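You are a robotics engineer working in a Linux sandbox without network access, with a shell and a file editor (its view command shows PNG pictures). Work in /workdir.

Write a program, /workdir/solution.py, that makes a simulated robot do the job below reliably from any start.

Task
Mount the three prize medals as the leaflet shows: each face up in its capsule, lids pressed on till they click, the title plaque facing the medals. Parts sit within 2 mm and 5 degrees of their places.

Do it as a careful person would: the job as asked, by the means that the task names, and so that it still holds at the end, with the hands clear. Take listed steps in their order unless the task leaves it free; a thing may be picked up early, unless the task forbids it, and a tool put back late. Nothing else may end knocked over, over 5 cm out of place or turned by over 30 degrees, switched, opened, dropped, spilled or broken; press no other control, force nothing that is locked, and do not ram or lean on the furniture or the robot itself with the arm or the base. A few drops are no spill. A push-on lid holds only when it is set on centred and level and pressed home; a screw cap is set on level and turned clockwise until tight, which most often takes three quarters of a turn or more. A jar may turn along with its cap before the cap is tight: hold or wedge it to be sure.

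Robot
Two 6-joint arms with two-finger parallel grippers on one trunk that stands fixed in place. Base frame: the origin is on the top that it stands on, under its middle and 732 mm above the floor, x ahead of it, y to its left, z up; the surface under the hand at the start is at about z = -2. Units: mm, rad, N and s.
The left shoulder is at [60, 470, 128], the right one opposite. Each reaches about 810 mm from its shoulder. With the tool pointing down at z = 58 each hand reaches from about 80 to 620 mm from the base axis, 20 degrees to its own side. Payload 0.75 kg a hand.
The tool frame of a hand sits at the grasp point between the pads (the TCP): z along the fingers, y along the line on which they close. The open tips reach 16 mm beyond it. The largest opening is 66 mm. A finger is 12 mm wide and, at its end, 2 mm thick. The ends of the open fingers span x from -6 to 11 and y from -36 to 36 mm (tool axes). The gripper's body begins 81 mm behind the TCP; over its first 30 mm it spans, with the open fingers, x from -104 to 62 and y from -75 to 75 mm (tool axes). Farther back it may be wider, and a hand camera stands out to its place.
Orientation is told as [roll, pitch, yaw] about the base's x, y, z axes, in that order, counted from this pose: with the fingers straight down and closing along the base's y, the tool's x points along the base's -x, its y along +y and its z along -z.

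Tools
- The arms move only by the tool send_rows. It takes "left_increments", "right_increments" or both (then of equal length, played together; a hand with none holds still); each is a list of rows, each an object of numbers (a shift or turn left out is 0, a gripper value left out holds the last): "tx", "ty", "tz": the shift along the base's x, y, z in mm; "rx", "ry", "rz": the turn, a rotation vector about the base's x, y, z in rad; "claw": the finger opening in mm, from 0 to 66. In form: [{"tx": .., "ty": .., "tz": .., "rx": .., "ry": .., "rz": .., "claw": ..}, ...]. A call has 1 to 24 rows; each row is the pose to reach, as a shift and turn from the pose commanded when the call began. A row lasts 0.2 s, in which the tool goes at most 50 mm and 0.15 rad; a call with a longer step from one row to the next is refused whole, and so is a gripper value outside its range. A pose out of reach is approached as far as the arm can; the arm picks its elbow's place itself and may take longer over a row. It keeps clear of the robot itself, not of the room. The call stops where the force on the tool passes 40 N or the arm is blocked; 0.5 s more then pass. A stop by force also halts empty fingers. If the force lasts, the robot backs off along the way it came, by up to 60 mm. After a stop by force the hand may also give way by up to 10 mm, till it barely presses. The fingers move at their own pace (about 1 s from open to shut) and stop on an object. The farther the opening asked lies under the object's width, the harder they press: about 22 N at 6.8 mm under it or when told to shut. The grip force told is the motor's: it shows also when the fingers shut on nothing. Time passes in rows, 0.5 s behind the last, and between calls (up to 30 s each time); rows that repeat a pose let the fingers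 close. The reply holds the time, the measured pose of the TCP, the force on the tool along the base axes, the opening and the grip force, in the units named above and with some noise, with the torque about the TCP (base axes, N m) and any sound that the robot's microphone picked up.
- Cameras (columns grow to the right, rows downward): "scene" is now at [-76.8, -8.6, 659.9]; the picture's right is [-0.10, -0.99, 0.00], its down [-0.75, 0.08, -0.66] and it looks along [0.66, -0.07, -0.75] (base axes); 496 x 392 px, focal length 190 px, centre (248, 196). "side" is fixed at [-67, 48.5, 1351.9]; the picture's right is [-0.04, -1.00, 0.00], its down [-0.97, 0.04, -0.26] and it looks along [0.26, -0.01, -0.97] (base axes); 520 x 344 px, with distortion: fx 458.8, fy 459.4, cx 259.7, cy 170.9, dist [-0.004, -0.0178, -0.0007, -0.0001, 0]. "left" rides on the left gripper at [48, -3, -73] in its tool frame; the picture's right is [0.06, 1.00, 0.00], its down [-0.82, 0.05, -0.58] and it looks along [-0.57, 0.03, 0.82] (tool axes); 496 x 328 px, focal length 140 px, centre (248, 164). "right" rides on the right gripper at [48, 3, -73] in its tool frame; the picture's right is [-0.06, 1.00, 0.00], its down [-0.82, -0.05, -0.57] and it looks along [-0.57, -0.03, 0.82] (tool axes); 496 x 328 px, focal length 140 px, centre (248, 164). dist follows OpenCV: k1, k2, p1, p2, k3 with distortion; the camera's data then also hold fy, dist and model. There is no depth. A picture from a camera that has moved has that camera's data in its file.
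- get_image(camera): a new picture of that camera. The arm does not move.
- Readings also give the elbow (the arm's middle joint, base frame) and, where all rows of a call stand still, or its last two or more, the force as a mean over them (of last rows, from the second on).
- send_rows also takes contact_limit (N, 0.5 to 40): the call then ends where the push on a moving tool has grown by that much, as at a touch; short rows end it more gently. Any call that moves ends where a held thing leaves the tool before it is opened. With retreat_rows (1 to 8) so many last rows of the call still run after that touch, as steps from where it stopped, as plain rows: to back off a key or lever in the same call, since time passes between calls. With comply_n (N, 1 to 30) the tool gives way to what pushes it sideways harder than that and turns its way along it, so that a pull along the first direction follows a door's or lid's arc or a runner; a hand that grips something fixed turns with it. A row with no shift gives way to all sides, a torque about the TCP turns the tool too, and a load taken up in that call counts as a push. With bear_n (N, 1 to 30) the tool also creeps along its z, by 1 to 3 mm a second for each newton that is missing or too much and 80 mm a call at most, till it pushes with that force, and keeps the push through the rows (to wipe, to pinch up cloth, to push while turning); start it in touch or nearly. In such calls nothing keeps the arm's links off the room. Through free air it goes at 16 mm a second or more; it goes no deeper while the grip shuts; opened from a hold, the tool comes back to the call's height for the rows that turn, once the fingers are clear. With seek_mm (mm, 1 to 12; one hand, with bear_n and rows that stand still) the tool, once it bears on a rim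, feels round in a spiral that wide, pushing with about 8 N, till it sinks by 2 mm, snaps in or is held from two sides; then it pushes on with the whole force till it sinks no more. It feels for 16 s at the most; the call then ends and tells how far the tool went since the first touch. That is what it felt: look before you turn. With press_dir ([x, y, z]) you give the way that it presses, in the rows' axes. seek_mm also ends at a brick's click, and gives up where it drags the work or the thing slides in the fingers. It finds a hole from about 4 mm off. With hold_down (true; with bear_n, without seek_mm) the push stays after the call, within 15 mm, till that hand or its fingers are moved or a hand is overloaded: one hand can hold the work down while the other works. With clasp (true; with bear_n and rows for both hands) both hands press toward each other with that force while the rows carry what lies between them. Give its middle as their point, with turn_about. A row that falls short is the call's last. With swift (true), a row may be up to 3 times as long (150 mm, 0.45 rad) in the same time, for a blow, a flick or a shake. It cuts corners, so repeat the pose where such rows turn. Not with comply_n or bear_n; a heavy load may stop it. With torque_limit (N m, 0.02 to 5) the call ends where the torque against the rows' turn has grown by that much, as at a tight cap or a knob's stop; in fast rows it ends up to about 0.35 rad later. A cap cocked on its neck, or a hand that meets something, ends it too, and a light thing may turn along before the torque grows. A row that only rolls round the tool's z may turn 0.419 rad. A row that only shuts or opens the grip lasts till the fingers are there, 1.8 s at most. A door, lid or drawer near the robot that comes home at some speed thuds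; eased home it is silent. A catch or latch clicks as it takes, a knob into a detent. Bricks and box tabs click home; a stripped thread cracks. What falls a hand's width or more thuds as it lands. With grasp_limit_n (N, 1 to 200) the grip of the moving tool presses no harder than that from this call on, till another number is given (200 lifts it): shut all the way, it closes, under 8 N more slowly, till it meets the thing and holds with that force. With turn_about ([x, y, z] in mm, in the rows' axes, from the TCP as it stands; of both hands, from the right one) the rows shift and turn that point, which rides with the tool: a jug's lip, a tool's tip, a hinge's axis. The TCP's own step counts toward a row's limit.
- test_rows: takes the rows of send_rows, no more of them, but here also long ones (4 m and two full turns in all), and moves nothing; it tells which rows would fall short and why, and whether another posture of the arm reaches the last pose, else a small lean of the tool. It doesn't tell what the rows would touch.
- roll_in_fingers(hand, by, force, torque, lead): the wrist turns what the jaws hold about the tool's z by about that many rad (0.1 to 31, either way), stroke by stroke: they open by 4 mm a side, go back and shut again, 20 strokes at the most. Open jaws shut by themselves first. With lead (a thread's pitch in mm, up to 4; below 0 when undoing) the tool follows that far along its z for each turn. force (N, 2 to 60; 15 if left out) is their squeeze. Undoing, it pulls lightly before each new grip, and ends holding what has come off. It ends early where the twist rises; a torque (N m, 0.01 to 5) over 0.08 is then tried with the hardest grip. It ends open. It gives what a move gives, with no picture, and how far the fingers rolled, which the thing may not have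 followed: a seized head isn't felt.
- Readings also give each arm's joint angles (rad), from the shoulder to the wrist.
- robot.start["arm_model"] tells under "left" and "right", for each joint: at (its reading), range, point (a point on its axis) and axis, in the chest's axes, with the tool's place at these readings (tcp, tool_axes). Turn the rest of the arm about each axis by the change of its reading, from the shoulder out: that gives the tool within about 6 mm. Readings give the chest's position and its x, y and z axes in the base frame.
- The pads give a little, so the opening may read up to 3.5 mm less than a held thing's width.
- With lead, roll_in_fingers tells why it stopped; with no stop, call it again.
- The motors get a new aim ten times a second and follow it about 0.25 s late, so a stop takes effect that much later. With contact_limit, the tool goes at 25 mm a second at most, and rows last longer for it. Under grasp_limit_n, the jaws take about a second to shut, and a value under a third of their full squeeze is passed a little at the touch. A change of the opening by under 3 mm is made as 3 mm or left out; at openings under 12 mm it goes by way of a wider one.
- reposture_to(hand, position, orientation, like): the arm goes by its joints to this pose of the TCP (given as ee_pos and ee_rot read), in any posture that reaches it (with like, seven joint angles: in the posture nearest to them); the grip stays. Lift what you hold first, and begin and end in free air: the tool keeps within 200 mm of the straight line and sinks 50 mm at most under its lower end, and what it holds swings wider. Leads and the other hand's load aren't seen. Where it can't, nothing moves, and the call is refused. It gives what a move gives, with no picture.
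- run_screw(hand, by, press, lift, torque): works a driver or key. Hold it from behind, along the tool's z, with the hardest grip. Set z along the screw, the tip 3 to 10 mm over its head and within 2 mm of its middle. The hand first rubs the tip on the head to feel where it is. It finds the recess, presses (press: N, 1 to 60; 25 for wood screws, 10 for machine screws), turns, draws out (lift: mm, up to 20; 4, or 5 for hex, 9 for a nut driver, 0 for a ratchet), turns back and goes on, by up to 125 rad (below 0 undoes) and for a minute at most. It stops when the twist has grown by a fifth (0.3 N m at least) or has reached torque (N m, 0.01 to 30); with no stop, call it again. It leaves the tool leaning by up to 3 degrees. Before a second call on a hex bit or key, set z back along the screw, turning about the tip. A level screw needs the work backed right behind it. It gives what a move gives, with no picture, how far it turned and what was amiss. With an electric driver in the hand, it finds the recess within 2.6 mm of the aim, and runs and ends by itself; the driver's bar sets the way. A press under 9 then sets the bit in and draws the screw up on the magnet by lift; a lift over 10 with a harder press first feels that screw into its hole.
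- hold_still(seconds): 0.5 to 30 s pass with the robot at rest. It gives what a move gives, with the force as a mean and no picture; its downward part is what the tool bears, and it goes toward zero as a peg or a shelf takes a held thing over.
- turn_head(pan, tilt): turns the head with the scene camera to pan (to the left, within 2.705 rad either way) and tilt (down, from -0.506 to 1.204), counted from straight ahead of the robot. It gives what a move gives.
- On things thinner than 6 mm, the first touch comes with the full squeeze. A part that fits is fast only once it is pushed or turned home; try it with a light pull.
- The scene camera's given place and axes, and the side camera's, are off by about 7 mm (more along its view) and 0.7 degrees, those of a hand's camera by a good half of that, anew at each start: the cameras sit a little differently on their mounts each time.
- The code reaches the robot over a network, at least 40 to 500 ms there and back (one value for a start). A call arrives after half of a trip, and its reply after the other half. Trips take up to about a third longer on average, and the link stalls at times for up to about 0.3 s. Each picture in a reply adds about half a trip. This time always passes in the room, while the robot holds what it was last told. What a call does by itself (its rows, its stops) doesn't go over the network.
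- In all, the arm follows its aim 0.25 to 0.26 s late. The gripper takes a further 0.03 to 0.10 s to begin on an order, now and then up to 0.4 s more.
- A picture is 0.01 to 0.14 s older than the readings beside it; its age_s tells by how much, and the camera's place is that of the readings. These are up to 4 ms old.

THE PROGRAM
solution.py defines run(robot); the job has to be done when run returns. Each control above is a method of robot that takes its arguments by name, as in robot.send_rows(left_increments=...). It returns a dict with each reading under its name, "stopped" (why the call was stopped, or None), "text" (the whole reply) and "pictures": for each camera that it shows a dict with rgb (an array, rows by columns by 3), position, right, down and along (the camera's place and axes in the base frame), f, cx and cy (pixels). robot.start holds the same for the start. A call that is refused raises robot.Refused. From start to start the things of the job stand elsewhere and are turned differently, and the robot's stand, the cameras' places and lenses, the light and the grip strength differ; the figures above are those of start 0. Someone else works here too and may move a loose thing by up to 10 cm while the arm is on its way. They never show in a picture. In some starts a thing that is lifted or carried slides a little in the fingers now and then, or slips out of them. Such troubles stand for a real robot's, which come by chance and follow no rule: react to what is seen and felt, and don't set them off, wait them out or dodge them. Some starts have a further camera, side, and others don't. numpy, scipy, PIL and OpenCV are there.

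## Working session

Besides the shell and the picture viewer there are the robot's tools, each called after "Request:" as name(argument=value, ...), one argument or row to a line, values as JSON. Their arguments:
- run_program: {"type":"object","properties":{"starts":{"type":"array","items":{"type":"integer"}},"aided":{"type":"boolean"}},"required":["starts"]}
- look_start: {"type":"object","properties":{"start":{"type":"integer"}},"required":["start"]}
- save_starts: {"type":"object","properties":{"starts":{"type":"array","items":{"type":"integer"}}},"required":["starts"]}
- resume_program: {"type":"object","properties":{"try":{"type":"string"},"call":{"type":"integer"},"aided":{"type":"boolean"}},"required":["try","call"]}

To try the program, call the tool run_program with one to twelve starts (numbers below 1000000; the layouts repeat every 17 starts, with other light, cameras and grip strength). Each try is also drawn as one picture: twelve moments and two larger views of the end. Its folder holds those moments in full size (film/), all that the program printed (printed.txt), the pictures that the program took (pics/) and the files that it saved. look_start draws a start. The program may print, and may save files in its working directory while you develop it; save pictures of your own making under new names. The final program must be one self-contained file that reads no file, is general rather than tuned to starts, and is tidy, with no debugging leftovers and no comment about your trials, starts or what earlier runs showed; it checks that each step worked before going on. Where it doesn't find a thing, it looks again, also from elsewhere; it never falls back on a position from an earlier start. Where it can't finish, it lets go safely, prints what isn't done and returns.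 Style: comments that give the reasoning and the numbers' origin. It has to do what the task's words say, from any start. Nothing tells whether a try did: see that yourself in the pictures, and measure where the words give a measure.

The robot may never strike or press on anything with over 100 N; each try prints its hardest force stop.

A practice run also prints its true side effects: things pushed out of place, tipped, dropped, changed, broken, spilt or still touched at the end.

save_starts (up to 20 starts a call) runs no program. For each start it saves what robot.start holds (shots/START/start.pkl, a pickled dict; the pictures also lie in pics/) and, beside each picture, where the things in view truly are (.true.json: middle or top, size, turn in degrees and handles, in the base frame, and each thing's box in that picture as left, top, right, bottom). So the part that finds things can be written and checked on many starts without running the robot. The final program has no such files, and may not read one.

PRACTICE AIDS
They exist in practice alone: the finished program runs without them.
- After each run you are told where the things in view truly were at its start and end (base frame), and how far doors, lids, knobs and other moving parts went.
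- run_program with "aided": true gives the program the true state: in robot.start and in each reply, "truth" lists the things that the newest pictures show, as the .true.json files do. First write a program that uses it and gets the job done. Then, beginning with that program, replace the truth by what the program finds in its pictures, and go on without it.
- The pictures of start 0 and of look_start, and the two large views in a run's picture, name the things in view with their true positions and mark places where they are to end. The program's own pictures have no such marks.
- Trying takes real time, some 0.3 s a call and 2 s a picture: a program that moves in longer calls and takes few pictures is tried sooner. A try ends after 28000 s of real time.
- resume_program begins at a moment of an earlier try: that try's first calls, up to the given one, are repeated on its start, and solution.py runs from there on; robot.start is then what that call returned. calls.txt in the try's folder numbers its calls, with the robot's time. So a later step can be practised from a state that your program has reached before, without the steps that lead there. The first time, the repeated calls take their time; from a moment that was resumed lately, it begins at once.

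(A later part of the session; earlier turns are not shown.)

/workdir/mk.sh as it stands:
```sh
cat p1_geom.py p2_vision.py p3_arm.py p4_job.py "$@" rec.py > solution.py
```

Request:
run_program(
  starts=[149,152,158,159],
  aided=true,
)

```text
start 149: the program ran to its end; ended at 1129 s after 659 calls; force stops 0; side effects: none; picture: runs/029_start149/film.png
truly, at the start (base frame, mm): small capsule cup middle [264.0, 352.0, 20.0], turned 69.0 degrees; bronze prize medal middle [360.0, 43.0, 23.0], turned -93.0 degrees; large capsule cup middle [295.0, 254.0, 20.0], turned 69.0 degrees; gold prize medal middle [356.0, -47.0, 23.0], turned -93.0 degrees; medium capsule cup middle [341.0, 323.0, 20.0], turned 4.0 degrees; silver prize medal middle [365.0, 138.0, 23.0], turned -93.0 degrees; title plaque middle [394.0, 257.0, 27.0], turned -93.0 degrees; small capsule lid middle [291.0, -136.0, 16.0], turned -139.0 degrees; large capsule lid middle [225.0, -246.0, 16.0], turned 147.0 degrees; medium capsule lid middle [217.0, -122.0, 16.0], turned -93.0 degrees; numbering press knob middle [251.0, -527.0, 72.0], turned to -0.0 degrees (shut 0.0, open 18.0); postage printer print key middle [528.0, -331.0, 127.0], slid to -0.0 (shut 0.0, open 3.0); postcard bundle middle [552.0, -557.0, 52.0], turned -112.0 degrees; postcard bundle middle [542.0, -547.0, 30.0], turned -86.0 degrees; numbering press middle [255.0, -527.0, 40.0], turned -93.0 degrees; postage printer middle [540.0, -331.0, 60.0], turned -93.0 degrees
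truly, at the end (base frame, mm): small capsule cup middle [244.0, 125.0, 36.0], turned 48.0 degrees; bronze prize medal middle [243.0, 125.0, 41.0], turned -91.0 degrees; large capsule cup middle [240.0, 49.0, 36.0], turned 43.0 degrees; gold prize medal middle [239.0, 49.0, 41.0], turned -92.0 degrees; medium capsule cup middle [236.0, -28.0, 36.0], turned -6.0 degrees; silver prize medal middle [236.0, -28.0, 41.0], turned -94.0 degrees; title plaque middle [289.0, 47.0, 43.0], turned -93.0 degrees; small capsule lid middle [244.0, 125.0, 42.0], turned -99.0 degrees; large capsule lid middle [240.0, 49.0, 42.0], turned 161.0 degrees; medium capsule lid middle [236.0, -28.0, 42.0], turned -59.0 degrees; numbering press knob middle [251.0, -527.0, 72.0], turned to -0.0 degrees (shut 0.0, open 18.0); library seal press lever middle [288.0, 622.0, 130.0], turned to -0.0 degrees (shut 0.0, open 26.0); numbering press middle [255.0, -527.0, 40.0], turned -93.0 degrees; library seal press seal die middle [315.0, 621.0, 56.0], slid to -0.0 (shut 0.0, open 16.0); postage printer print key middle [528.0, -331.0, 127.0], slid to -0.0 (shut 0.0, open 3.0); library seal press middle [315.0, 621.0, 47.0], turned -93.0 degrees
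truly, parts that move: numbering press knob turns from 0 (shut) to 18 (open) degrees: -0 at the start, -0 to -0 on the way, -0 at the end; postage printer print key slides from 0 (shut) to 3 (open) mm: -0 at the start, -0 to -0 on the way, -0 at the end; library seal press lever turns from 0 (shut) to 26 (open) degrees: -0 at the start, -0 to -0 on the way, -0 at the end; library seal press seal die slides from 0 (shut) to 16 (open) mm: -0 at the start, -0 to -0 on the way, -0 at the end; sleeve heat sealer bar turns from 0 (shut) to 24 (open) degrees: -0 at the start, -0 to -0 on the way, -0 at the end; desk right top drawer slides from 0 (shut) to 360 (open) mm: 0 at the start, 0 to 0 on the way, 0 at the end
All three medals and the plaque are mounted.

start 152: the program ran to its end; ended at 1017 s after 715 calls; force stops 0; side effects: none; picture: runs/029_start152/film.png
truly, at the start (base frame, mm): small capsule cup middle [146.0, 311.0, 14.0], turned -157.0 degrees; bronze prize medal middle [374.0, 68.0, 21.0], turned -83.0 degrees; large capsule cup middle [245.0, 244.0, 18.0], turned 100.0 degrees; gold prize medal middle [385.0, -21.0, 21.0], turned -83.0 degrees; medium capsule cup middle [295.0, 364.0, 18.0], turned -118.0 degrees; silver prize medal middle [363.0, 162.0, 21.0], turned -83.0 degrees; title plaque middle [372.0, 284.0, 26.0], turned -83.0 degrees; small capsule lid middle [390.0, -177.0, 14.0], turned 45.0 degrees; large capsule lid middle [243.0, -228.0, 14.0], turned 119.0 degrees; medium capsule lid middle [310.0, -124.0, 14.0], turned 99.0 degrees; numbering press knob middle [363.0, -512.0, 71.0], turned to -0.0 degrees (shut 0.0, open 18.0); numbering press middle [367.0, -512.0, 39.0], turned -83.0 degrees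; library seal press lever middle [206.0, 627.0, 128.0], turned to -0.0 degrees (shut 0.0, open 26.0); library seal press seal die middle [232.0, 630.0, 55.0], slid to -0.0 (shut 0.0, open 16.0); sleeve heat sealer bar middle [541.0, 436.0, 92.0], turned to -0.0 degrees (shut 0.0, open 24.0); postage printer print key middle [603.0, -272.0, 126.0], slid to -0.0 (shut 0.0, open 3.0)
truly, at the end (base frame, mm): small capsule cup middle [246.0, 130.0, 34.0], turned 163.0 degrees; bronze prize medal middle [246.0, 131.0, 40.0], turned -83.0 degrees; large capsule cup middle [255.0, 54.0, 34.0], turned 95.0 degrees; gold prize medal middle [256.0, 55.0, 40.0], turned -85.0 degrees; medium capsule cup middle [264.0, -23.0, 34.0], turned -125.0 degrees; silver prize medal middle [264.0, -23.0, 40.0], turned -84.0 degrees; title plaque middle [304.0, 59.0, 42.0], turned -83.0 degrees; small capsule lid middle [246.0, 130.0, 41.0], turned 96.0 degrees; large capsule lid middle [255.0, 54.0, 41.0], turned 143.0 degrees; medium capsule lid middle [264.0, -23.0, 41.0], turned 118.0 degrees; numbering press knob middle [363.0, -512.0, 71.0], turned to -0.0 degrees (shut 0.0, open 18.0); library seal press lever middle [206.0, 627.0, 128.0], turned to -0.0 degrees (shut 0.0, open 26.0); numbering press middle [367.0, -512.0, 39.0], turned -83.0 degrees; library seal press seal die middle [232.0, 630.0, 55.0], slid to -0.0 (shut 0.0, open 16.0); sleeve heat sealer bar middle [541.0, 436.0, 92.0], turned to -0.0 degrees (shut 0.0, open 24.0); library seal press middle [232.0, 630.0, 46.0], turned -83.0 degrees
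truly, parts that move: numbering press knob turns from 0 (shut) to 18 (open) degrees: -0 at the start, -0 to -0 on the way, -0 at the end; library seal press lever turns from 0 (shut) to 26 (open) degrees: -0 at the start, -0 to -0 on the way, -0 at the end; library seal press seal die slides from 0 (shut) to 16 (open) mm: -0 at the start, -0 to -0 on the way, -0 at the end; sleeve heat sealer bar turns from 0 (shut) to 24 (open) degrees: -0 at the start, -0 to -0 on the way, -0 at the end; postage printer print key slides from 0 (shut) to 3 (open) mm: -0 at the start, -0 to -0 on the way, -0 at the end; desk right top drawer slides from 0 (shut) to 360 (open) mm: 0 at the start, 0 to 0 on the way, 0 at the end
All three medals and the plaque are mounted.

start 158: the program ran to its end; ended at 1485 s after 863 calls; force stops 0; side effects: none; picture: runs/029_start158/film.png
truly, at the start (base frame, mm): small capsule cup middle [232.0, 197.0, 20.0], turned 96.0 degrees; bronze prize medal middle [400.0, -93.0, 23.0], turned -90.0 degrees; large capsule cup middle [254.0, 124.0, 20.0], turned -170.0 degrees; gold prize medal middle [400.0, -183.0, 23.0], turned -90.0 degrees; medium capsule cup middle [415.0, 206.0, 20.0], turned -2.0 degrees; silver prize medal middle [399.0, 2.0, 23.0], turned -90.0 degrees; title plaque middle [421.0, 123.0, 27.0], turned -90.0 degrees; small capsule lid middle [392.0, -343.0, 16.0], turned -51.0 degrees; large capsule lid middle [245.0, -370.0, 16.0], turned 61.0 degrees; medium capsule lid middle [266.0, -266.0, 16.0], turned -90.0 degrees; medal stand middle [290.0, -93.0, 24.0], turned -90.0 degrees; medal board middle [335.0, -93.0, 9.0], turned -90.0 degrees; medal leaflet middle [596.0, -158.0, 130.0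], turned -88.0 degrees; library seal press lever middle [294.0, 482.0, 130.0], turned to -0.0 degrees (shut 0.0, open 26.0); sleeve heat sealer bar middle [606.0, 254.0, 93.0], turned to -0.0 degrees (shut 0.0, open 24.0); sleeve heat sealer middle [595.0, 254.0, 35.0], turned -90.0 degrees
truly, at the end (base frame, mm): small capsule cup middle [278.0, -18.0, 36.0], turned 100.0 degrees; bronze prize medal middle [278.0, -18.0, 41.0], turned -90.0 degrees; large capsule cup middle [279.0, -94.0, 36.0], turned 150.0 degrees; gold prize medal middle [279.0, -95.0, 41.0], turned -89.0 degrees; medium capsule cup middle [279.0, -172.0, 36.0], turned -61.0 degrees; silver prize medal middle [279.0, -172.0, 41.0], turned -90.0 degrees; title plaque middle [328.0, -92.0, 43.0], turned -89.0 degrees; small capsule lid middle [278.0, -18.0, 42.0], turned 2.0 degrees; large capsule lid middle [279.0, -94.0, 42.0], turned 58.0 degrees; medium capsule lid middle [279.0, -172.0, 42.0], turned -84.0 degrees; library seal press lever middle [294.0, 482.0, 130.0], turned to -0.0 degrees (shut 0.0, open 26.0); library seal press seal die middle [321.0, 482.0, 56.0], slid to -0.0 (shut 0.0, open 16.0); library seal press middle [321.0, 482.0, 47.0], turned -90.0 degrees; numbering press knob middle [324.0, -668.0, 72.0], turned to -0.0 degrees (shut 0.0, open 18.0); coin counting bank zero key middle [531.0, 539.0, 77.0], slid to -0.0 (shut 0.0, open 3.0); postage printer print key middle [589.0, -456.0, 127.0], slid to -0.0 (shut 0.0, open 3.0)
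truly, parts that move: library seal press lever turns from 0 (shut) to 26 (open) degrees: -0 at the start, -0 to -0 on the way, -0 at the end; sleeve heat sealer bar turns from 0 (shut) to 24 (open) degrees: -0 at the start, -0 to -0 on the way, -0 at the end; library seal press seal die slides from 0 (shut) to 16 (open) mm: -0 at the start, -0 to -0 on the way, -0 at the end; hole punch lever turns from 0 (shut) to 20 (open) degrees: -0 at the start, -0 to -0 on the way, -0 at the end; numbering press knob turns from 0 (shut) to 18 (open) degrees: -0 at the start, -0 to -0 on the way, -0 at the end; coin counting bank zero key slides from 0 (shut) to 3 (open) mm: -0 at the start, -0 to -0 on the way, -0 at the end; postage printer print key slides from 0 (shut) to 3 (open) mm: -0 at the start, -0 to -0 on the way, -0 at the end
All three medals and the plaque are mounted.

start 159: the program ran to its end; ended at 1190 s after 702 calls; force stops 0; side effects: none; picture: runs/029_start159/film.png
truly, at the start (base frame, mm): small capsule cup middle [287.0, 221.0, 17.0], turned 75.0 degrees; bronze prize medal middle [398.0, -2.0, 20.0], turned -95.0 degrees; large capsule cup middle [362.0, 283.0, 17.0], turned 108.0 degrees; gold prize medal middle [389.0, -92.0, 20.0], turned -95.0 degrees; medium capsule cup middle [456.0, 297.0, 17.0], turned 98.0 degrees; silver prize medal middle [407.0, 92.0, 20.0], turned -95.0 degrees; title plaque middle [441.0, 209.0, 25.0], turned -95.0 degrees; small capsule lid middle [414.0, -204.0, 13.0], turned 114.0 degrees; large capsule lid middle [262.0, -341.0, -1.0], turned 96.0 degrees; medium capsule lid middle [216.0, -156.0, 13.0], turned 141.0 degrees; medal stand middle [288.0, 8.0, 22.0], turned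 -95.0 degrees; medal board middle [333.0, 4.0, 7.0], turned -95.0 degrees; medal leaflet middle [592.0, -28.0, 127.0], turned -99.0 degrees; library seal press lever middle [352.0, 580.0, 128.0], turned to -0.0 degrees (shut 0.0, open 26.0); library seal press seal die middle [379.0, 577.0, 54.0], slid to -0.0 (shut 0.0, open 16.0); postage printer print key middle [548.0, -383.0, 125.0], slid to -0.0 (shut 0.0, open 3.0)
truly, at the end (base frame, mm): small capsule cup middle [285.0, 84.0, 33.0], turned 59.0 degrees; bronze prize medal middle [285.0, 85.0, 39.0], turned -95.0 degrees; large capsule cup middle [278.0, 9.0, 33.0], turned 72.0 degrees; gold prize medal middle [279.0, 9.0, 39.0], turned -93.0 degrees; medium capsule cup middle [270.0, -68.0, 33.0], turned 78.0 degrees; silver prize medal middle [270.0, -68.0, 39.0], turned -95.0 degrees; title plaque middle [327.0, 5.0, 41.0], turned -95.0 degrees; small capsule lid middle [285.0, 84.0, 40.0], turned 140.0 degrees; large capsule lid middle [278.0, 9.0, 40.0], turned 119.0 degrees; medium capsule lid middle [270.0, -68.0, 40.0], turned 150.0 degrees; library seal press lever middle [352.0, 580.0, 128.0], turned to -0.0 degrees (shut 0.0, open 26.0); numbering press knob middle [263.0, -567.0, 70.0], turned to -0.0 degrees (shut 0.0, open 18.0); library seal press seal die middle [379.0, 577.0, 54.0], slid to -0.0 (shut 0.0, open 16.0); numbering press middle [267.0, -567.0, 38.0], turned -95.0 degrees; library seal press middle [379.0, 577.0, 45.0], turned -95.0 degrees; postage printer print key middle [548.0, -383.0, 125.0], slid to -0.0 (shut 0.0, open 3.0)
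truly, parts that move: library seal press lever turns from 0 (shut) to 26 (open) degrees: -0 at the start, -0 to -0 on the way, -0 at the end; library seal press seal die slides from 0 (shut) to 16 (open) mm: -0 at the start, -0 to -0 on the way, -0 at the end; postage printer print key slides from 0 (shut) to 3 (open) mm: -0 at the start, -0 to -0 on the way, -0 at the end; numbering press knob turns from 0 (shut) to 18 (open) degrees: -0 at the start, -0 to -0 on the way, -0 at the end; sleeve heat sealer bar turns from 0 (shut) to 24 (open) degrees: -0 at the start, -0 to -0 on the way, -0 at the end; hole punch lever turns from 0 (shut) to 20 (open) degrees: -0 at the start, -0 to -0 on the way, -0 at the end; desk right top drawer slides from 0 (shut) to 360 (open) mm: 54.6 at the start, 54.6 to 54.6 on the way, 54.6 at the end
All three medals and the plaque are mounted.
```

```bash
cd /workdir && python3 res.py 029; for s in 149 152 158 159; do echo == $s; grep -E "PLAN .* medal|TROUBLE|HOPELESS|found .* medal|  turn |heard|thud" runs/029_start$s/notes.txt | sed -E "s/ +/ /g" | cut -c1-130 | tail -n +4; done | head -150
```

```text
start149 659c l z16/27/26 t0/0/0 y+1 | s z16/27/26 t0/0/0 y+2 | m z16/27/26 t0/0/0 y-1 | P z15 t0 y+0
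start152 715c l z16/28/27 t0/0/0 y-2 | s z16/28/27 t0/0/0 y+0 | m z16/28/27 t0/0/0 y-1 | P z16 t0 y+0
       95 TROUBLE medium cup it is not where it was')
start158 863c l z16/27/26 t0/0/0 y+1 | s z16/27/26 t0/0/0 y+0 | m z16/27/26 t0/0/0 y+0 | P z15 t0 y+1
       144 TROUBLE large medal out of reach')
start159 702c l z16/28/27 t0/0/0 y+2 | s z16/28/27 t0/0/0 y+0 | m z16/28/27 t0/0/0 y+0 | P z16 t0 y+0
== 149
104 PLAN large medal 4.25 left yaw -57.21 lean 0.60 direct True
134 found large medal 0.36 1.00 at [-41.3 170.9 0. ] t0.0 TRUE [-41.1 171.6 -0.1] t180 y-56
150 PLAN large medal 4.25 left yaw -54.53 lean 0.60 direct True
177 found large medal 0.36 1.00 at [-41. 170.9 0. ] t0.0 TRUE [-41.1 170.6 -0.1] t0 y4
179 PLAN large medal 0.04 left yaw -54.60 lean 0.00 direct True
209 PLAN small medal 4.16 left yaw -51.89 lean 0.60 direct True
238 found small medal 0.37 1.00 at [-49.5 149.1 0. ] t0.0 TRUE [-49. 149.2 -0.1] t180 y-56
254 PLAN small medal 4.16 left yaw -58.05 lean 0.60 direct True
281 found small medal 0.37 1.00 at [-50.2 149.3 0. ] t0.0 TRUE [-50. 149.1 -0.1] t0 y-7
285 PLAN small medal 0.07 left yaw -58.16 lean 0.00 direct True
319 PLAN medium medal 4.25 left yaw -44.36 lean 0.60 direct True
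348 found medium medal 0.34 1.00 at [-45.9 170.5 0. ] t0.0 TRUE [-46. 170.3 -0.1] t180 y-34
364 PLAN medium medal 4.25 left yaw -55.22 lean 0.60 direct True
391 found medium medal 0.34 1.00 at [-46.3 170. 0. ] t0.0 TRUE [-46. 170.3 -0.1] t0 y-31
393 PLAN medium medal 0.06 left yaw -55.39 lean 0.00 direct True
566 turn 5.00 56.30 -1.47 at [-10.5 -0.3 16. ] t0.0 TRUE [-10.4 -0.1 15.9] t0
588 turn -6.00 42.60 -0.64 at [-11.3 76.6 16. ] t0.0 TRUE [-11.2 76. 15.9] t0
612 turn -32.00 50.20 -2.48 at [-10.8 -78. 16.2] t0.0 TRUE [-10.5 -77.2 15.9] t1
== 152
95 TROUBLE medium cup Trouble('it is not where it was')
126 PLAN large medal 4.29 left yaw -63.62 lean 0.60 direct True
152 found large medal 0.34 1.00 at [-45.1 169.3 0. ] t0.0 TRUE [-43.8 169.8 -0.1] t180 y-57
169 PLAN large medal 4.29 left yaw -67.80 lean 0.60 direct True
196 found large medal 0.34 1.00 at [-35.8 170.3 0. ] t0.0 TRUE [-34.7 170.7 -0.1] t0 y-11
198 PLAN large medal 0.03 left yaw -65.96 lean 0.00 direct True
228 PLAN small medal 4.19 right yaw 53.57 lean 0.60 direct True
256 found small medal 0.38 1.00 at [ -54.3 -148.6 0. ] t0.0 TRUE [ -53.4 -149.4 -0.1] t180 y56
278 PLAN small medal 4.18 right yaw 59.91 lean 0.60 direct True
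306 found small medal 0.38 1.00 at [ -49.3 -149.5 0. ] t0.0 TRUE [ -48.3 -149. -0.1] t0 y9
312 PLAN small medal 1.28 left yaw -80.05 lean 0.25 direct True
344 PLAN medium medal 4.29 left yaw -52.32 lean 0.60 direct True
371 found medium medal 0.32 1.00 at [-44.8 171.6 0. ] t0.0 TRUE [-43.6 171.8 -0.1] t180 y-56
388 PLAN medium medal 4.29 left yaw -67.68 lean 0.60 direct True
415 found medium medal 0.32 0.98 at [-45.1 170.5 0. ] t0.0 TRUE [-43.7 170.8 -0.1] t0 y-11
417 PLAN medium medal 0.06 left yaw -67.58 lean 0.00 direct True
600 turn -11.00 56.60 -1.87 at [-10.3 -0.8 15.9] t0.0 TRUE [-10. 0.5 15.9] t0
625 turn 8.00 42.90 0.15 at [-10.5 76.9 16.1] t0.0 TRUE [-9.9 76. 15.9] t0
651 turn -9.00 49.60 -2.20 at [-11. -77.7 16.4] t0.0 TRUE [-10.3 -76.1 16.9] t2
666 turn -3.00 50.20 0.20 at [-10. -77.3 16.3] t0.0 TRUE [ -9.3 -76.2 16.9] t1
== 158
123 PLAN large medal 7.20 right yaw 40.52 lean 0.00 direct False
144 TROUBLE large medal Trouble('out of reach')
144 PLAN large medal 4.32 left yaw -63.45 lean 0.60 direct True
172 found large medal 0.33 1.00 at [-43.5 170. 0. ] t0.0 TRUE [-44.2 169.4 -0.1] t180 y260
194 PLAN large medal 4.31 left yaw -65.91 lean 0.60 direct True
222 found large medal 0.33 1.00 at [-40.2 169.8 0. ] t0.0 TRUE [-41.2 171.4 -0.1] t0 y34
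224 PLAN large medal 0.90 right yaw 71.16 lean 0.12 direct True
265 PLAN small medal 4.41 left yaw -59.66 lean 0.60 direct True
296 found small medal 0.35 1.00 at [-48.2 150.1 0. ] t0.0 TRUE [-48.3 150.4 -0.1] t180 y-56
320 PLAN small medal 4.22 left yaw -67.45 lean 0.60 direct True
350 found small medal 0.35 1.00 at [-44. 149.3 0. ] t0.0 TRUE [-44.3 149.4 -0.1] t0 y-11
356 PLAN small medal 0.07 left yaw -66.86 lean 0.00 direct True
386 PLAN medium medal 4.31 left yaw -54.88 lean 0.60 direct True
413 found medium medal 0.32 1.00 at [-42.6 170.1 0. ] t0.0 TRUE [-43.2 169.4 -0.1] t180 y-55
435 PLAN medium medal 4.31 left yaw -65.70 lean 0.60 direct True
463 found medium medal 0.32 1.00 at [-40.8 170.4 0. ] t0.0 TRUE [-41.2 169.4 -0.1] t0 y-11
465 PLAN medium medal 0.97 right yaw 70.95 lean 0.12 direct True
738 turn 34.00 57.40 -3.04 at [-11.2 -0.5 16.1] t0.0 TRUE [-10.7 -0.7 15.9] t0
753 turn 4.00 56.70 -0.10 at [-10.3 -0.3 15.9] t0.0 TRUE [-10.7 -0.7 15.9] t0
773 turn -10.00 42.70 0.03 at [-11. 75.6 16.1] t0.0 TRUE [-11.5 75.3 15.9] t0
799 turn -9.00 50.00 0.18 at [-10.5 -79.4 16.2] t0.0 TRUE [-10.9 -78.7 15.9] t0
== 159
133 PLAN large medal 4.40 left yaw -54.65 lean 0.60 direct True
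169 found large medal 0.36 1.00 at [-40. 170.4 0. ] t0.0 TRUE [-39.2 170.3 -0.1] t180 y-57
185 PLAN large medal 4.25 left yaw -50.09 lean 0.60 direct True
212 found large medal 0.36 1.00 at [-43.1 170.5 0. ] t0.0 TRUE [-42.3 171. -0.1] t0 y10
214 PLAN large medal 0.04 left yaw -50.36 lean 0.00 direct True
248 PLAN small medal 4.16 left yaw -49.42 lean 0.60 direct True
283 found small medal 0.38 1.00 at [-47.4 149.1 0. ] t0.0 TRUE [-46.3 149.5 -0.1] t180 y-55
299 PLAN small medal 4.16 left yaw -53.09 lean 0.60 direct True
332 found small medal 0.38 1.00 at [-51.7 149.2 0. ] t0.0 TRUE [-50.4 150.2 -0.1] t0 y6
334 PLAN small medal 0.07 left yaw -53.61 lean 0.00 direct True
368 PLAN medium medal 4.25 left yaw -42.52 lean 0.60 direct True
397 found medium medal 0.33 1.00 at [-45.2 169.4 0. ] t0.0 TRUE [-44.2 169.8 -0.1] t180 y-42
413 PLAN medium medal 4.25 left yaw -50.75 lean 0.60 direct True
440 found medium medal 0.33 1.00 at [-47.9 171.8 0. ] t0.0 TRUE [-47.4 172.5 -0.1] t0 y-11
442 PLAN medium medal 0.47 left yaw -65.13 lean 0.12 direct True
607 turn 10.00 57.40 -2.30 at [-10.9 -0.5 16.1] t0.0 TRUE [-10.3 -0.8 15.9] t0
628 turn 5.00 42.90 -1.89 at [-10.8 77.3 15.8] t0.0 TRUE [-10.4 76.5 15.9] t0
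649 turn -11.00 49.80 -1.16 at [-10.7 -79.2 16.3] t0.0 TRUE [-11.1 -78.2 15.9] t0
```

```bash
cd /workdir && mkdir -p old/v9 && cp p?_*.py old/v9/ && ./mk.sh && du -sh runs && df -h . | tail -1
```

```text
5.3G	runs
/dev/vda        252G  6.9G   75G   9% /
```

Request:
run_program(
  starts=[150,153,160,161,162,163,164,165,166,167,168,169],
  aided=true,
)

```text
start 150: the program ran to its end; ended at 940 s after 579 calls; force stops 0; side effects: none; picture: runs/030_start150/film.png
truly, at the start (base frame, mm): small capsule cup middle [174.0, 216.0, 14.0], turned 161.0 degrees; bronze prize medal middle [347.0, -70.0, 24.0], turned -97.0 degrees; large capsule cup middle [263.0, 111.0, 21.0], turned 1.0 degrees; gold prize medal middle [336.0, -159.0, 24.0], turned -97.0 degrees; medium capsule cup middle [389.0, 230.0, 21.0], turned -109.0 degrees; silver prize medal middle [358.0, 24.0, 24.0], turned -97.0 degrees; title plaque middle [394.0, 141.0, 28.0], turned -97.0 degrees; small capsule lid middle [289.0, -238.0, 17.0], turned 53.0 degrees; large capsule lid middle [139.0, -255.0, 17.0], turned 18.0 degrees; medium capsule lid middle [279.0, -318.0, 17.0], turned -127.0 degrees; medal board middle [282.0, -62.0, 10.0], turned -97.0 degrees; medal stand middle [237.0, -57.0, 25.0], turned -97.0 degrees; medal leaflet middle [556.0, -102.0, 131.0], turned -94.0 degrees; sleeve heat sealer bar middle [594.0, 249.0, 94.0], turned to -0.0 degrees (shut 0.0, open 24.0); library seal press lever middle [313.0, 513.0, 131.0], turned to -0.0 degrees (shut 0.0, open 26.0); sleeve heat sealer middle [584.0, 250.0, 36.0], turned -97.0 degrees
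truly, at the end (base frame, mm): small capsule cup middle [236.0, 19.0, 37.0], turned -135.0 degrees; bronze prize medal middle [236.0, 18.0, 42.0], turned -98.0 degrees; large capsule cup middle [227.0, -56.0, 37.0], turned -10.0 degrees; gold prize medal middle [226.0, -56.0, 42.0], turned -96.0 degrees; medium capsule cup middle [218.0, -134.0, 37.0], turned 173.0 degrees; silver prize medal middle [218.0, -135.0, 42.0], turned -96.0 degrees; title plaque middle [276.0, -62.0, 44.0], turned -97.0 degrees; small capsule lid middle [236.0, 19.0, 43.0], turned 85.0 degrees; large capsule lid middle [227.0, -56.0, 43.0], turned 16.0 degrees; medium capsule lid middle [218.0, -134.0, 43.0], turned -111.0 degrees; library seal press lever middle [313.0, 513.0, 131.0], turned to -0.0 degrees (shut 0.0, open 26.0); library seal press seal die middle [339.0, 510.0, 57.0], slid to -0.0 (shut 0.0, open 16.0); postage printer print key middle [489.0, -454.0, 128.0], slid to -0.0 (shut 0.0, open 3.0); library seal press middle [339.0, 510.0, 48.0], turned -97.0 degrees; numbering press knob middle [201.0, -632.0, 73.0], turned to -0.0 degrees (shut 0.0, open 18.0); postage printer middle [502.0, -455.0, 61.0], turned -97.0 degrees
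truly, parts that move: sleeve heat sealer bar turns from 0 (shut) to 24 (open) degrees: -0 at the start, -0 to -0 on the way, -0 at the end; library seal press lever turns from 0 (shut) to 26 (open) degrees: -0 at the start, -0 to -0 on the way, -0 at the end; library seal press seal die slides from 0 (shut) to 16 (open) mm: -0 at the start, -0 to -0 on the way, -0 at the end; postage printer print key slides from 0 (shut) to 3 (open) mm: -0 at the start, -0 to -0 on the way, -0 at the end; numbering press knob turns from 0 (shut) to 18 (open) degrees: -0 at the start, -0 to -0 on the way, -0 at the end; coin counting bank zero key slides from 0 (shut) to 3 (open) mm: -0 at the start, -0 to -0 on the way, -0 at the end; hole punch lever turns from 0 (shut) to 20 (open) degrees: -0 at the start, -0 to -0 on the way, -0 at the end; desk right top drawer slides from 0 (shut) to 360 (open) mm: 0 at the start, 0 to 0 on the way, 0 at the end
All three medals and the plaque are mounted.

start 153: the program ran to its end; ended at 782 s after 533 calls; force stops 0; side effects: none; picture: runs/030_start153/film.png
truly, at the start (base frame, mm): small capsule cup middle [248.0, 296.0, 20.0], turned -15.0 degrees; bronze prize medal middle [383.0, 2.0, 23.0], turned -96.0 degrees; large capsule cup middle [267.0, 190.0, 20.0], turned -96.0 degrees; gold prize medal middle [374.0, -87.0, 23.0], turned -96.0 degrees; medium capsule cup middle [316.0, 295.0, 20.0], turned -161.0 degrees; silver prize medal middle [393.0, 97.0, 23.0], turned -96.0 degrees; title plaque middle [428.0, 214.0, 28.0], turned -96.0 degrees; small capsule lid middle [381.0, -193.0, 16.0], turned 84.0 degrees; large capsule lid middle [161.0, -301.0, 10.0], turned -45.0 degrees; medium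 capsule lid middle [169.0, -154.0, 13.0], turned -169.0 degrees; medal stand middle [274.0, 13.0, 25.0], turned -96.0 degrees; medal board middle [319.0, 9.0, 10.0], turned -96.0 degrees; library seal press lever middle [342.0, 584.0, 130.0], turned to -0.0 degrees (shut 0.0, open 26.0); library seal press seal die middle [369.0, 582.0, 56.0], slid to -0.0 (shut 0.0, open 16.0); medal leaflet middle [584.0, -15.0, 130.0], turned -100.0 degrees; library seal press middle [369.0, 582.0, 48.0], turned -96.0 degrees
truly, at the end (base frame, mm): small capsule cup middle [272.0, 90.0, 36.0], turned -32.0 degrees; bronze prize medal middle [271.0, 91.0, 42.0], turned -94.0 degrees; large capsule cup middle [263.0, 14.0, 36.0], turned -127.0 degrees; gold prize medal middle [264.0, 14.0, 42.0], turned -96.0 degrees; medium capsule cup middle [255.0, -63.0, 36.0], turned 169.0 degrees; silver prize medal middle [255.0, -62.0, 42.0], turned -95.0 degrees; title plaque middle [312.0, 10.0, 44.0], turned -96.0 degrees; small capsule lid middle [272.0, 90.0, 43.0], turned 107.0 degrees; large capsule lid middle [263.0, 14.0, 43.0], turned -42.0 degrees; medium capsule lid middle [255.0, -63.0, 43.0], turned 153.0 degrees; library seal press lever middle [342.0, 584.0, 130.0], turned to -0.0 degrees (shut 0.0, open 26.0); numbering press knob middle [244.0, -562.0, 73.0], turned to -0.0 degrees (shut 0.0, open 18.0); library seal press seal die middle [369.0, 582.0, 56.0], slid to -0.0 (shut 0.0, open 16.0); numbering press middle [248.0, -562.0, 41.0], turned -96.0 degrees; postage printer print key middle [531.0, -380.0, 128.0], slid to -0.0 (shut 0.0, open 3.0); library seal press middle [369.0, 582.0, 48.0], turned -96.0 degrees
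truly, parts that move: library seal press lever turns from 0 (shut) to 26 (open) degrees: -0 at the start, -0 to -0 on the way, -0 at the end; library seal press seal die slides from 0 (shut) to 16 (open) mm: -0 at the start, -0 to -0 on the way, -0 at the end; numbering press knob turns from 0 (shut) to 18 (open) degrees: -0 at the start, -0 to -0 on the way, -0 at the end; postage printer print key slides from 0 (shut) to 3 (open) mm: -0 at the start, -0 to -0 on the way, -0 at the end; sleeve heat sealer bar turns from 0 (shut) to 24 (open) degrees: -0 at the start, -0 to -0 on the way, -0 at the end; coin counting bank zero key slides from 0 (shut) to 3 (open) mm: -0 at the start, -0 to -0 on the way, -0 at the end; desk right top drawer slides from 0 (shut) to 360 (open) mm: 0 at the start, 0 to 0 on the way, 0 at the end
All three medals and the plaque are mounted.

start 160: the program ran to its end; ended at 1240 s after 669 calls; force stops 0; side effects: none; picture: runs/030_start160/film.png
truly, at the start (base frame, mm): small capsule cup middle [250.0, 349.0, 20.0], turned -164.0 degrees; bronze prize medal middle [378.0, 68.0, 23.0], turned -86.0 degrees; large capsule cup middle [182.0, 324.0, 20.0], turned -20.0 degrees; gold prize medal middle [384.0, -22.0, 23.0], turned -86.0 degrees; medium capsule cup middle [174.0, -17.0, 13.0], turned -6.0 degrees; silver prize medal middle [371.0, 163.0, 23.0], turned -86.0 degrees; title plaque middle [385.0, 284.0, 28.0], turned -86.0 degrees; small capsule lid middle [406.0, -151.0, 16.0], turned 166.0 degrees; large capsule lid middle [172.0, -173.0, 2.0], turned 85.0 degrees; medium capsule lid middle [367.0, -236.0, 16.0], turned -64.0 degrees; numbering press knob middle [340.0, -512.0, 73.0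], turned to -0.0 degrees (shut 0.0, open 18.0); numbering press middle [343.0, -511.0, 41.0], turned -86.0 degrees; postage printer print key middle [590.0, -283.0, 128.0], slid to -0.0 (shut 0.0, open 3.0); sleeve heat sealer bar middle [562.0, 427.0, 94.0], turned to -0.0 degrees (shut 0.0, open 24.0); postcard bundle middle [642.0, -505.0, 53.0], turned -105.0 degrees; postcard bundle middle [630.0, -495.0, 31.0], turned -79.0 degrees
truly, at the end (base frame, mm): small capsule cup middle [253.0, 134.0, 36.0], turned 167.0 degrees; bronze prize medal middle [252.0, 134.0, 42.0], turned -85.0 degrees; large capsule cup middle [258.0, 59.0, 36.0], turned -42.0 degrees; gold prize medal middle [258.0, 58.0, 42.0], turned -87.0 degrees; medium capsule cup middle [264.0, -19.0, 36.0], turned -30.0 degrees; silver prize medal middle [263.0, -19.0, 42.0], turned -87.0 degrees; title plaque middle [307.0, 63.0, 44.0], turned -86.0 degrees; small capsule lid middle [253.0, 134.0, 43.0], turned -157.0 degrees; large capsule lid middle [258.0, 59.0, 43.0], turned 48.0 degrees; medium capsule lid middle [264.0, -19.0, 43.0], turned -32.0 degrees; numbering press knob middle [340.0, -512.0, 73.0], turned to -0.0 degrees (shut 0.0, open 18.0); library seal press lever middle [235.0, 634.0, 130.0], turned to -0.0 degrees (shut 0.0, open 26.0); numbering press middle [343.0, -511.0, 41.0], turned -86.0 degrees; library seal press seal die middle [262.0, 636.0, 56.0], slid to -0.0 (shut 0.0, open 16.0); library seal press middle [262.0, 636.0, 48.0], turned -86.0 degrees; sleeve heat sealer bar middle [562.0, 427.0, 94.0], turned to -0.0 degrees (shut 0.0, open 24.0)
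truly, parts that move: numbering press knob turns from 0 (shut) to 18 (open) degrees: -0 at the start, -0 to -0 on the way, -0 at the end; postage printer print key slides from 0 (shut) to 3 (open) mm: -0 at the start, -0 to -0 on the way, -0 at the end; sleeve heat sealer bar turns from 0 (shut) to 24 (open) degrees: -0 at the start, -0 to -0 on the way, -0 at the end; library seal press lever turns from 0 (shut) to 26 (open) degrees: -0 at the start, -0 to -0 on the way, -0 at the end; library seal press seal die slides from 0 (shut) to 16 (open) mm: -0 at the start, -0 to -0 on the way, -0 at the end; desk right top drawer slides from 0 (shut) to 360 (open) mm: 0 at the start, 0 to 0 on the way, 0 at the end
All three medals and the plaque are mounted.

start 161: the program ran to its end; ended at 1239 s after 785 calls; force stops 0; side effects: none; picture: runs/030_start161/film.png
truly, at the start (base frame, mm): small capsule cup middle [299.0, 266.0, 21.0], turned -138.0 degrees; bronze prize medal middle [396.0, -46.0, 24.0], turned -97.0 degrees; large capsule cup middle [384.0, 256.0, 21.0], turned 108.0 degrees; gold prize medal middle [385.0, -136.0, 24.0], turned -97.0 degrees; medium capsule cup middle [221.0, 254.0, 14.0], turned -160.0 degrees; silver prize medal middle [407.0, 48.0, 24.0], turned -97.0 degrees; title plaque middle [444.0, 164.0, 28.0], turned -97.0 degrees; small capsule lid middle [369.0, -269.0, 17.0], turned 97.0 degrees; large capsule lid middle [206.0, -357.0, 11.0], turned 15.0 degrees; medium capsule lid middle [254.0, -215.0, 17.0], turned -55.0 degrees; medal stand middle [287.0, -34.0, 25.0], turned -97.0 degrees; medal board middle [331.0, -39.0, 10.0], turned -97.0 degrees; medal leaflet middle [591.0, -79.0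, 131.0], turned -92.0 degrees; library seal press lever middle [363.0, 536.0, 131.0], turned to -0.0 degrees (shut 0.0, open 26.0); library seal press seal die middle [390.0, 533.0, 57.0], slid to -0.0 (shut 0.0, open 16.0); library seal press middle [390.0, 533.0, 48.0], turned -97.0 degrees
truly, at the end (base frame, mm): small capsule cup middle [285.0, 44.0, 37.0], turned -163.0 degrees; bronze prize medal middle [172.0, 124.0, 1.0], turned -41.0 degrees; large capsule cup middle [276.0, -32.0, 37.0], turned 79.0 degrees; gold prize medal middle [276.0, -32.0, 42.0], turned -96.0 degrees; medium capsule cup middle [268.0, -109.0, 37.0], turned 161.0 degrees; silver prize medal middle [268.0, -110.0, 42.0], turned -97.0 degrees; title plaque middle [325.0, -37.0, 44.0], turned -97.0 degrees; small capsule lid middle [368.0, -269.0, 17.0], turned 97.0 degrees; large capsule lid middle [276.0, -32.0, 44.0], turned 75.0 degrees; medium capsule lid middle [268.0, -109.0, 44.0], turned -15.0 degrees; library seal press lever middle [363.0, 536.0, 131.0], turned to -0.0 degrees (shut 0.0, open 26.0); library seal press seal die middle [390.0, 533.0, 57.0], slid to -0.0 (shut 0.0, open 16.0); numbering press knob middle [249.0, -608.0, 73.0], turned to -0.0 degrees (shut 0.0, open 18.0); library seal press middle [390.0, 533.0, 48.0], turned -97.0 degrees; postage printer print key middle [538.0, -431.0, 129.0], slid to -0.0 (shut 0.0, open 3.0); numbering press middle [252.0, -609.0, 41.0], turned -97.0 degrees
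truly, parts that move: library seal press lever turns from 0 (shut) to 26 (open) degrees: -0 at the start, -0 to -0 on the way, -0 at the end; library seal press seal die slides from 0 (shut) to 16 (open) mm: -0 at the start, -0 to -0 on the way, -0 at the end; numbering press knob turns from 0 (shut) to 18 (open) degrees: -0 at the start, -0 to -0 on the way, -0 at the end; postage printer print key slides from 0 (shut) to 3 (open) mm: -0 at the start, -0 to -0 on the way, -0 at the end; sleeve heat sealer bar turns from 0 (shut) to 24 (open) degrees: -0 at the start, -0 to -0 on the way, -0 at the end; hole punch lever turns from 0 (shut) to 20 (open) degrees: -0 at the start, -0 to -0 on the way, -0 at the end; desk right top drawer slides from 0 (shut) to 360 (open) mm: 0 at the start, 0 to 0 on the way, 0 at the end
small medal: it is not to be found
Not done: small medal, small lid, small capsule

start 162: the program ran to its end; ended at 972 s after 723 calls; force stops 0; side effects: none; picture: runs/030_start162/film.png
truly, at the start (base frame, mm): small capsule cup middle [183.0, 197.0, 14.0], turned 136.0 degrees; bronze prize medal middle [348.0, -84.0, 17.0], turned -89.0 degrees; large capsule cup middle [232.0, 111.0, 14.0], turned 7.0 degrees; gold prize medal middle [350.0, -174.0, 17.0], turned -89.0 degrees; medium capsule cup middle [283.0, 196.0, 14.0], turned 112.0 degrees; silver prize medal middle [347.0, 11.0, 17.0], turned -89.0 degrees; title plaque middle [368.0, 132.0, 21.0], turned -89.0 degrees; small capsule lid middle [356.0, -247.0, 10.0], turned 125.0 degrees; large capsule lid middle [210.0, -414.0, 4.0], turned 170.0 degrees; medium capsule lid middle [296.0, -374.0, 10.0], turned -173.0 degrees; postage printer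 print key middle [540.0, -446.0, 121.0], slid to -0.0 (shut 0.0, open 3.0); postage printer middle [553.0, -445.0, 54.0], turned -89.0 degrees; numbering press knob middle [278.0, -660.0, 66.0], turned to -0.0 degrees (shut 0.0, open 18.0); sleeve heat sealer bar middle [552.0, 265.0, 88.0], turned to -0.0 degrees (shut 0.0, open 24.0); numbering press middle [281.0, -660.0, 34.0], turned -89.0 degrees; library seal press lever middle [241.0, 478.0, 124.0], turned to -0.0 degrees (shut 0.0, open 26.0)
truly, at the end (base frame, mm): small capsule cup middle [227.0, -10.0, 30.0], turned 30.0 degrees; bronze prize medal middle [228.0, -10.0, 35.0], turned -90.0 degrees; large capsule cup middle [228.0, -85.0, 30.0], turned 0.0 degrees; gold prize medal middle [227.0, -86.0, 35.0], turned -87.0 degrees; medium capsule cup middle [230.0, -164.0, 30.0], turned 25.0 degrees; silver prize medal middle [229.0, -164.0, 35.0], turned -89.0 degrees; title plaque middle [277.0, -84.0, 37.0], turned -89.0 degrees; small capsule lid middle [227.0, -10.0, 36.0], turned 56.0 degrees; large capsule lid middle [228.0, -85.0, 36.0], turned -131.0 degrees; medium capsule lid middle [230.0, -164.0, 36.0], turned -167.0 degrees; library seal press lever middle [241.0, 478.0, 124.0], turned to -0.0 degrees (shut 0.0, open 26.0); library seal press seal die middle [267.0, 484.0, 50.0], slid to -0.0 (shut 0.0, open 16.0); library seal press middle [267.0, 484.0, 41.0], turned -77.0 degrees; postage printer print key middle [540.0, -446.0, 121.0], slid to -0.0 (shut 0.0, open 3.0); coin counting bank zero key middle [475.0, 548.0, 71.0], slid to -0.0 (shut 0.0, open 3.0); numbering press knob middle [278.0, -660.0, 66.0], turned to -0.0 degrees (shut 0.0, open 18.0)
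truly, parts that move: postage printer print key slides from 0 (shut) to 3 (open) mm: -0 at the start, -0 to -0 on the way, -0 at the end; numbering press knob turns from 0 (shut) to 18 (open) degrees: -0 at the start, -0 to -0 on the way, -0 at the end; sleeve heat sealer bar turns from 0 (shut) to 24 (open) degrees: -0 at the start, -0 to -0 on the way, -0 at the end; library seal press lever turns from 0 (shut) to 26 (open) degrees: -0 at the start, -0 to -0 on the way, -0 at the end; library seal press seal die slides from 0 (shut) to 16 (open) mm: -0 at the start, -0 to -0 on the way, -0 at the end; coin counting bank zero key slides from 0 (shut) to 3 (open) mm: -0 at the start, -0 to -0 on the way, -0 at the end; desk right top drawer slides from 0 (shut) to 360 (open) mm: 50.6 at the start, 50.6 to 50.6 on the way, 50.6 at the end
All three medals and the plaque are mounted.

start 163: the program ran to its end; ended at 767 s after 527 calls; force stops 0; side effects: none; picture: runs/030_start163/film.png
truly, at the start (base frame, mm): small capsule cup middle [249.0, 387.0, 22.0], turned 82.0 degrees; bronze prize medal middle [372.0, 84.0, 25.0], turned -88.0 degrees; large capsule cup middle [211.0, 243.0, 22.0], turned 112.0 degrees; gold prize medal middle [376.0, -6.0, 25.0], turned -88.0 degrees; medium capsule cup middle [322.0, 411.0, 15.0], turned -175.0 degrees; silver prize medal middle [369.0, 179.0, 25.0], turned -88.0 degrees; title plaque middle [387.0, 300.0, 29.0], turned -88.0 degrees; small capsule lid middle [367.0, -105.0, 18.0], turned -51.0 degrees; large capsule lid middle [242.0, -220.0, 18.0], turned -170.0 degrees; medium capsule lid middle [185.0, -103.0, 16.0], turned 69.0 degrees; numbering press knob middle [315.0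, -493.0, 74.0], turned to -0.0 degrees (shut 0.0, open 18.0); numbering press middle [319.0, -493.0, 42.0], turned -88.0 degrees; library seal press lever middle [249.0, 655.0, 132.0], turned to -0.0 degrees (shut 0.0, open 26.0); postcard bundle middle [617.0, -497.0, 54.0], turned -107.0 degrees; postcard bundle middle [606.0, -487.0, 32.0], turned -81.0 degrees; postage printer print key middle [573.0, -273.0, 130.0], slid to -0.0 (shut 0.0, open 3.0)
truly, at the end (base frame, mm): small capsule cup middle [248.0, 156.0, 38.0], turned 48.0 degrees; bronze prize medal middle [248.0, 157.0, 43.0], turned -87.0 degrees; large capsule cup middle [252.0, 80.0, 38.0], turned 112.0 degrees; gold prize medal middle [252.0, 79.0, 43.0], turned -88.0 degrees; medium capsule cup middle [254.0, 2.0, 38.0], turned 92.0 degrees; silver prize medal middle [254.0, 1.0, 43.0], turned -87.0 degrees; title plaque middle [301.0, 82.0, 45.0], turned -88.0 degrees; small capsule lid middle [248.0, 156.0, 45.0], turned -1.0 degrees; large capsule lid middle [252.0, 80.0, 45.0], turned -150.0 degrees; medium capsule lid middle [254.0, 2.0, 45.0], turned -10.0 degrees; numbering press knob middle [315.0, -493.0, 74.0], turned to -0.0 degrees (shut 0.0, open 18.0); numbering press middle [319.0, -493.0, 42.0], turned -88.0 degrees; library seal press lever middle [249.0, 655.0, 132.0], turned to -0.0 degrees (shut 0.0, open 26.0); library seal press seal die middle [276.0, 656.0, 58.0], slid to -0.0 (shut 0.0, open 16.0); sleeve heat sealer bar middle [568.0, 437.0, 96.0], turned to -0.0 degrees (shut 0.0, open 24.0); library seal press middle [276.0, 656.0, 49.0], turned -88.0 degrees
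truly, parts that move: numbering press knob turns from 0 (shut) to 18 (open) degrees: -0 at the start, -0 to -0 on the way, -0 at the end; library seal press lever turns from 0 (shut) to 26 (open) degrees: -0 at the start, -0 to -0 on the way, -0 at the end; postage printer print key slides from 0 (shut) to 3 (open) mm: -0 at the start, -0 to -0 on the way, -0 at the end; library seal press seal die slides from 0 (shut) to 16 (open) mm: -0 at the start, -0 to -0 on the way, -0 at the end; sleeve heat sealer bar turns from 0 (shut) to 24 (open) degrees: -0 at the start, -0 to -0 on the way, -0 at the end; desk right top drawer slides from 0 (shut) to 360 (open) mm: 0 at the start, 0 to 0 on the way, 0 at the end
All three medals and the plaque are mounted.

start 164: the program ran to its end; ended at 765 s after 493 calls; force stops 0; side effects: none; picture: runs/030_start164/film.png
truly, at the start (base frame, mm): small capsule cup middle [223.0, 310.0, 21.0], turned 29.0 degrees; bronze prize medal middle [376.0, -9.0, 24.0], turned -96.0 degrees; large capsule cup middle [269.0, 226.0, 21.0], turned -37.0 degrees; gold prize medal middle [367.0, -98.0, 24.0], turned -96.0 degrees; medium capsule cup middle [381.0, 292.0, 21.0], turned 25.0 degrees; silver prize medal middle [385.0, 86.0, 24.0], turned -96.0 degrees; title plaque middle [420.0, 203.0, 28.0], turned -96.0 degrees; small capsule lid middle [360.0, -231.0, 17.0], turned 71.0 degrees; large capsule lid middle [141.0, -258.0, 11.0], turned -126.0 degrees; medium capsule lid middle [224.0, -166.0, 17.0], turned -96.0 degrees; medal stand middle [266.0, 2.0, 25.0], turned -96.0 degrees; medal board middle [311.0, -2.0, 10.0], turned -96.0 degrees; medal leaflet middle [550.0, -55.0, 131.0],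 turned -96.0 degrees; library seal press lever middle [332.0, 574.0, 131.0], turned to -0.0 degrees (shut 0.0, open 26.0); library seal press seal die middle [359.0, 571.0, 57.0], slid to -0.0 (shut 0.0, open 16.0); sleeve heat sealer bar middle [618.0, 314.0, 95.0], turned to -0.0 degrees (shut 0.0, open 24.0)
truly, at the end (base frame, mm): small capsule cup middle [264.0, 79.0, 37.0], turned 15.0 degrees; bronze prize medal middle [263.0, 79.0, 42.0], turned -95.0 degrees; large capsule cup middle [256.0, 3.0, 37.0], turned -54.0 degrees; gold prize medal middle [257.0, 3.0, 42.0], turned -98.0 degrees; medium capsule cup middle [248.0, -75.0, 37.0], turned -14.0 degrees; silver prize medal middle [248.0, -75.0, 42.0], turned -96.0 degrees; title plaque middle [305.0, -1.0, 44.0], turned -96.0 degrees; small capsule lid middle [264.0, 79.0, 43.0], turned 102.0 degrees; large capsule lid middle [256.0, 3.0, 43.0], turned -156.0 degrees; medium capsule lid middle [248.0, -75.0, 43.0], turned -93.0 degrees; library seal press lever middle [332.0, 574.0, 131.0], turned to -0.0 degrees (shut 0.0, open 26.0); numbering press knob middle [239.0, -573.0, 73.0], turned to -0.0 degrees (shut 0.0, open 18.0); library seal press seal die middle [359.0, 571.0, 57.0], slid to -0.0 (shut 0.0, open 16.0); postage printer print key middle [525.0, -390.0, 128.0], slid to -0.0 (shut 0.0, open 3.0); numbering press middle [243.0, -573.0, 41.0], turned -96.0 degrees; library seal press middle [359.0, 571.0, 48.0], turned -96.0 degrees
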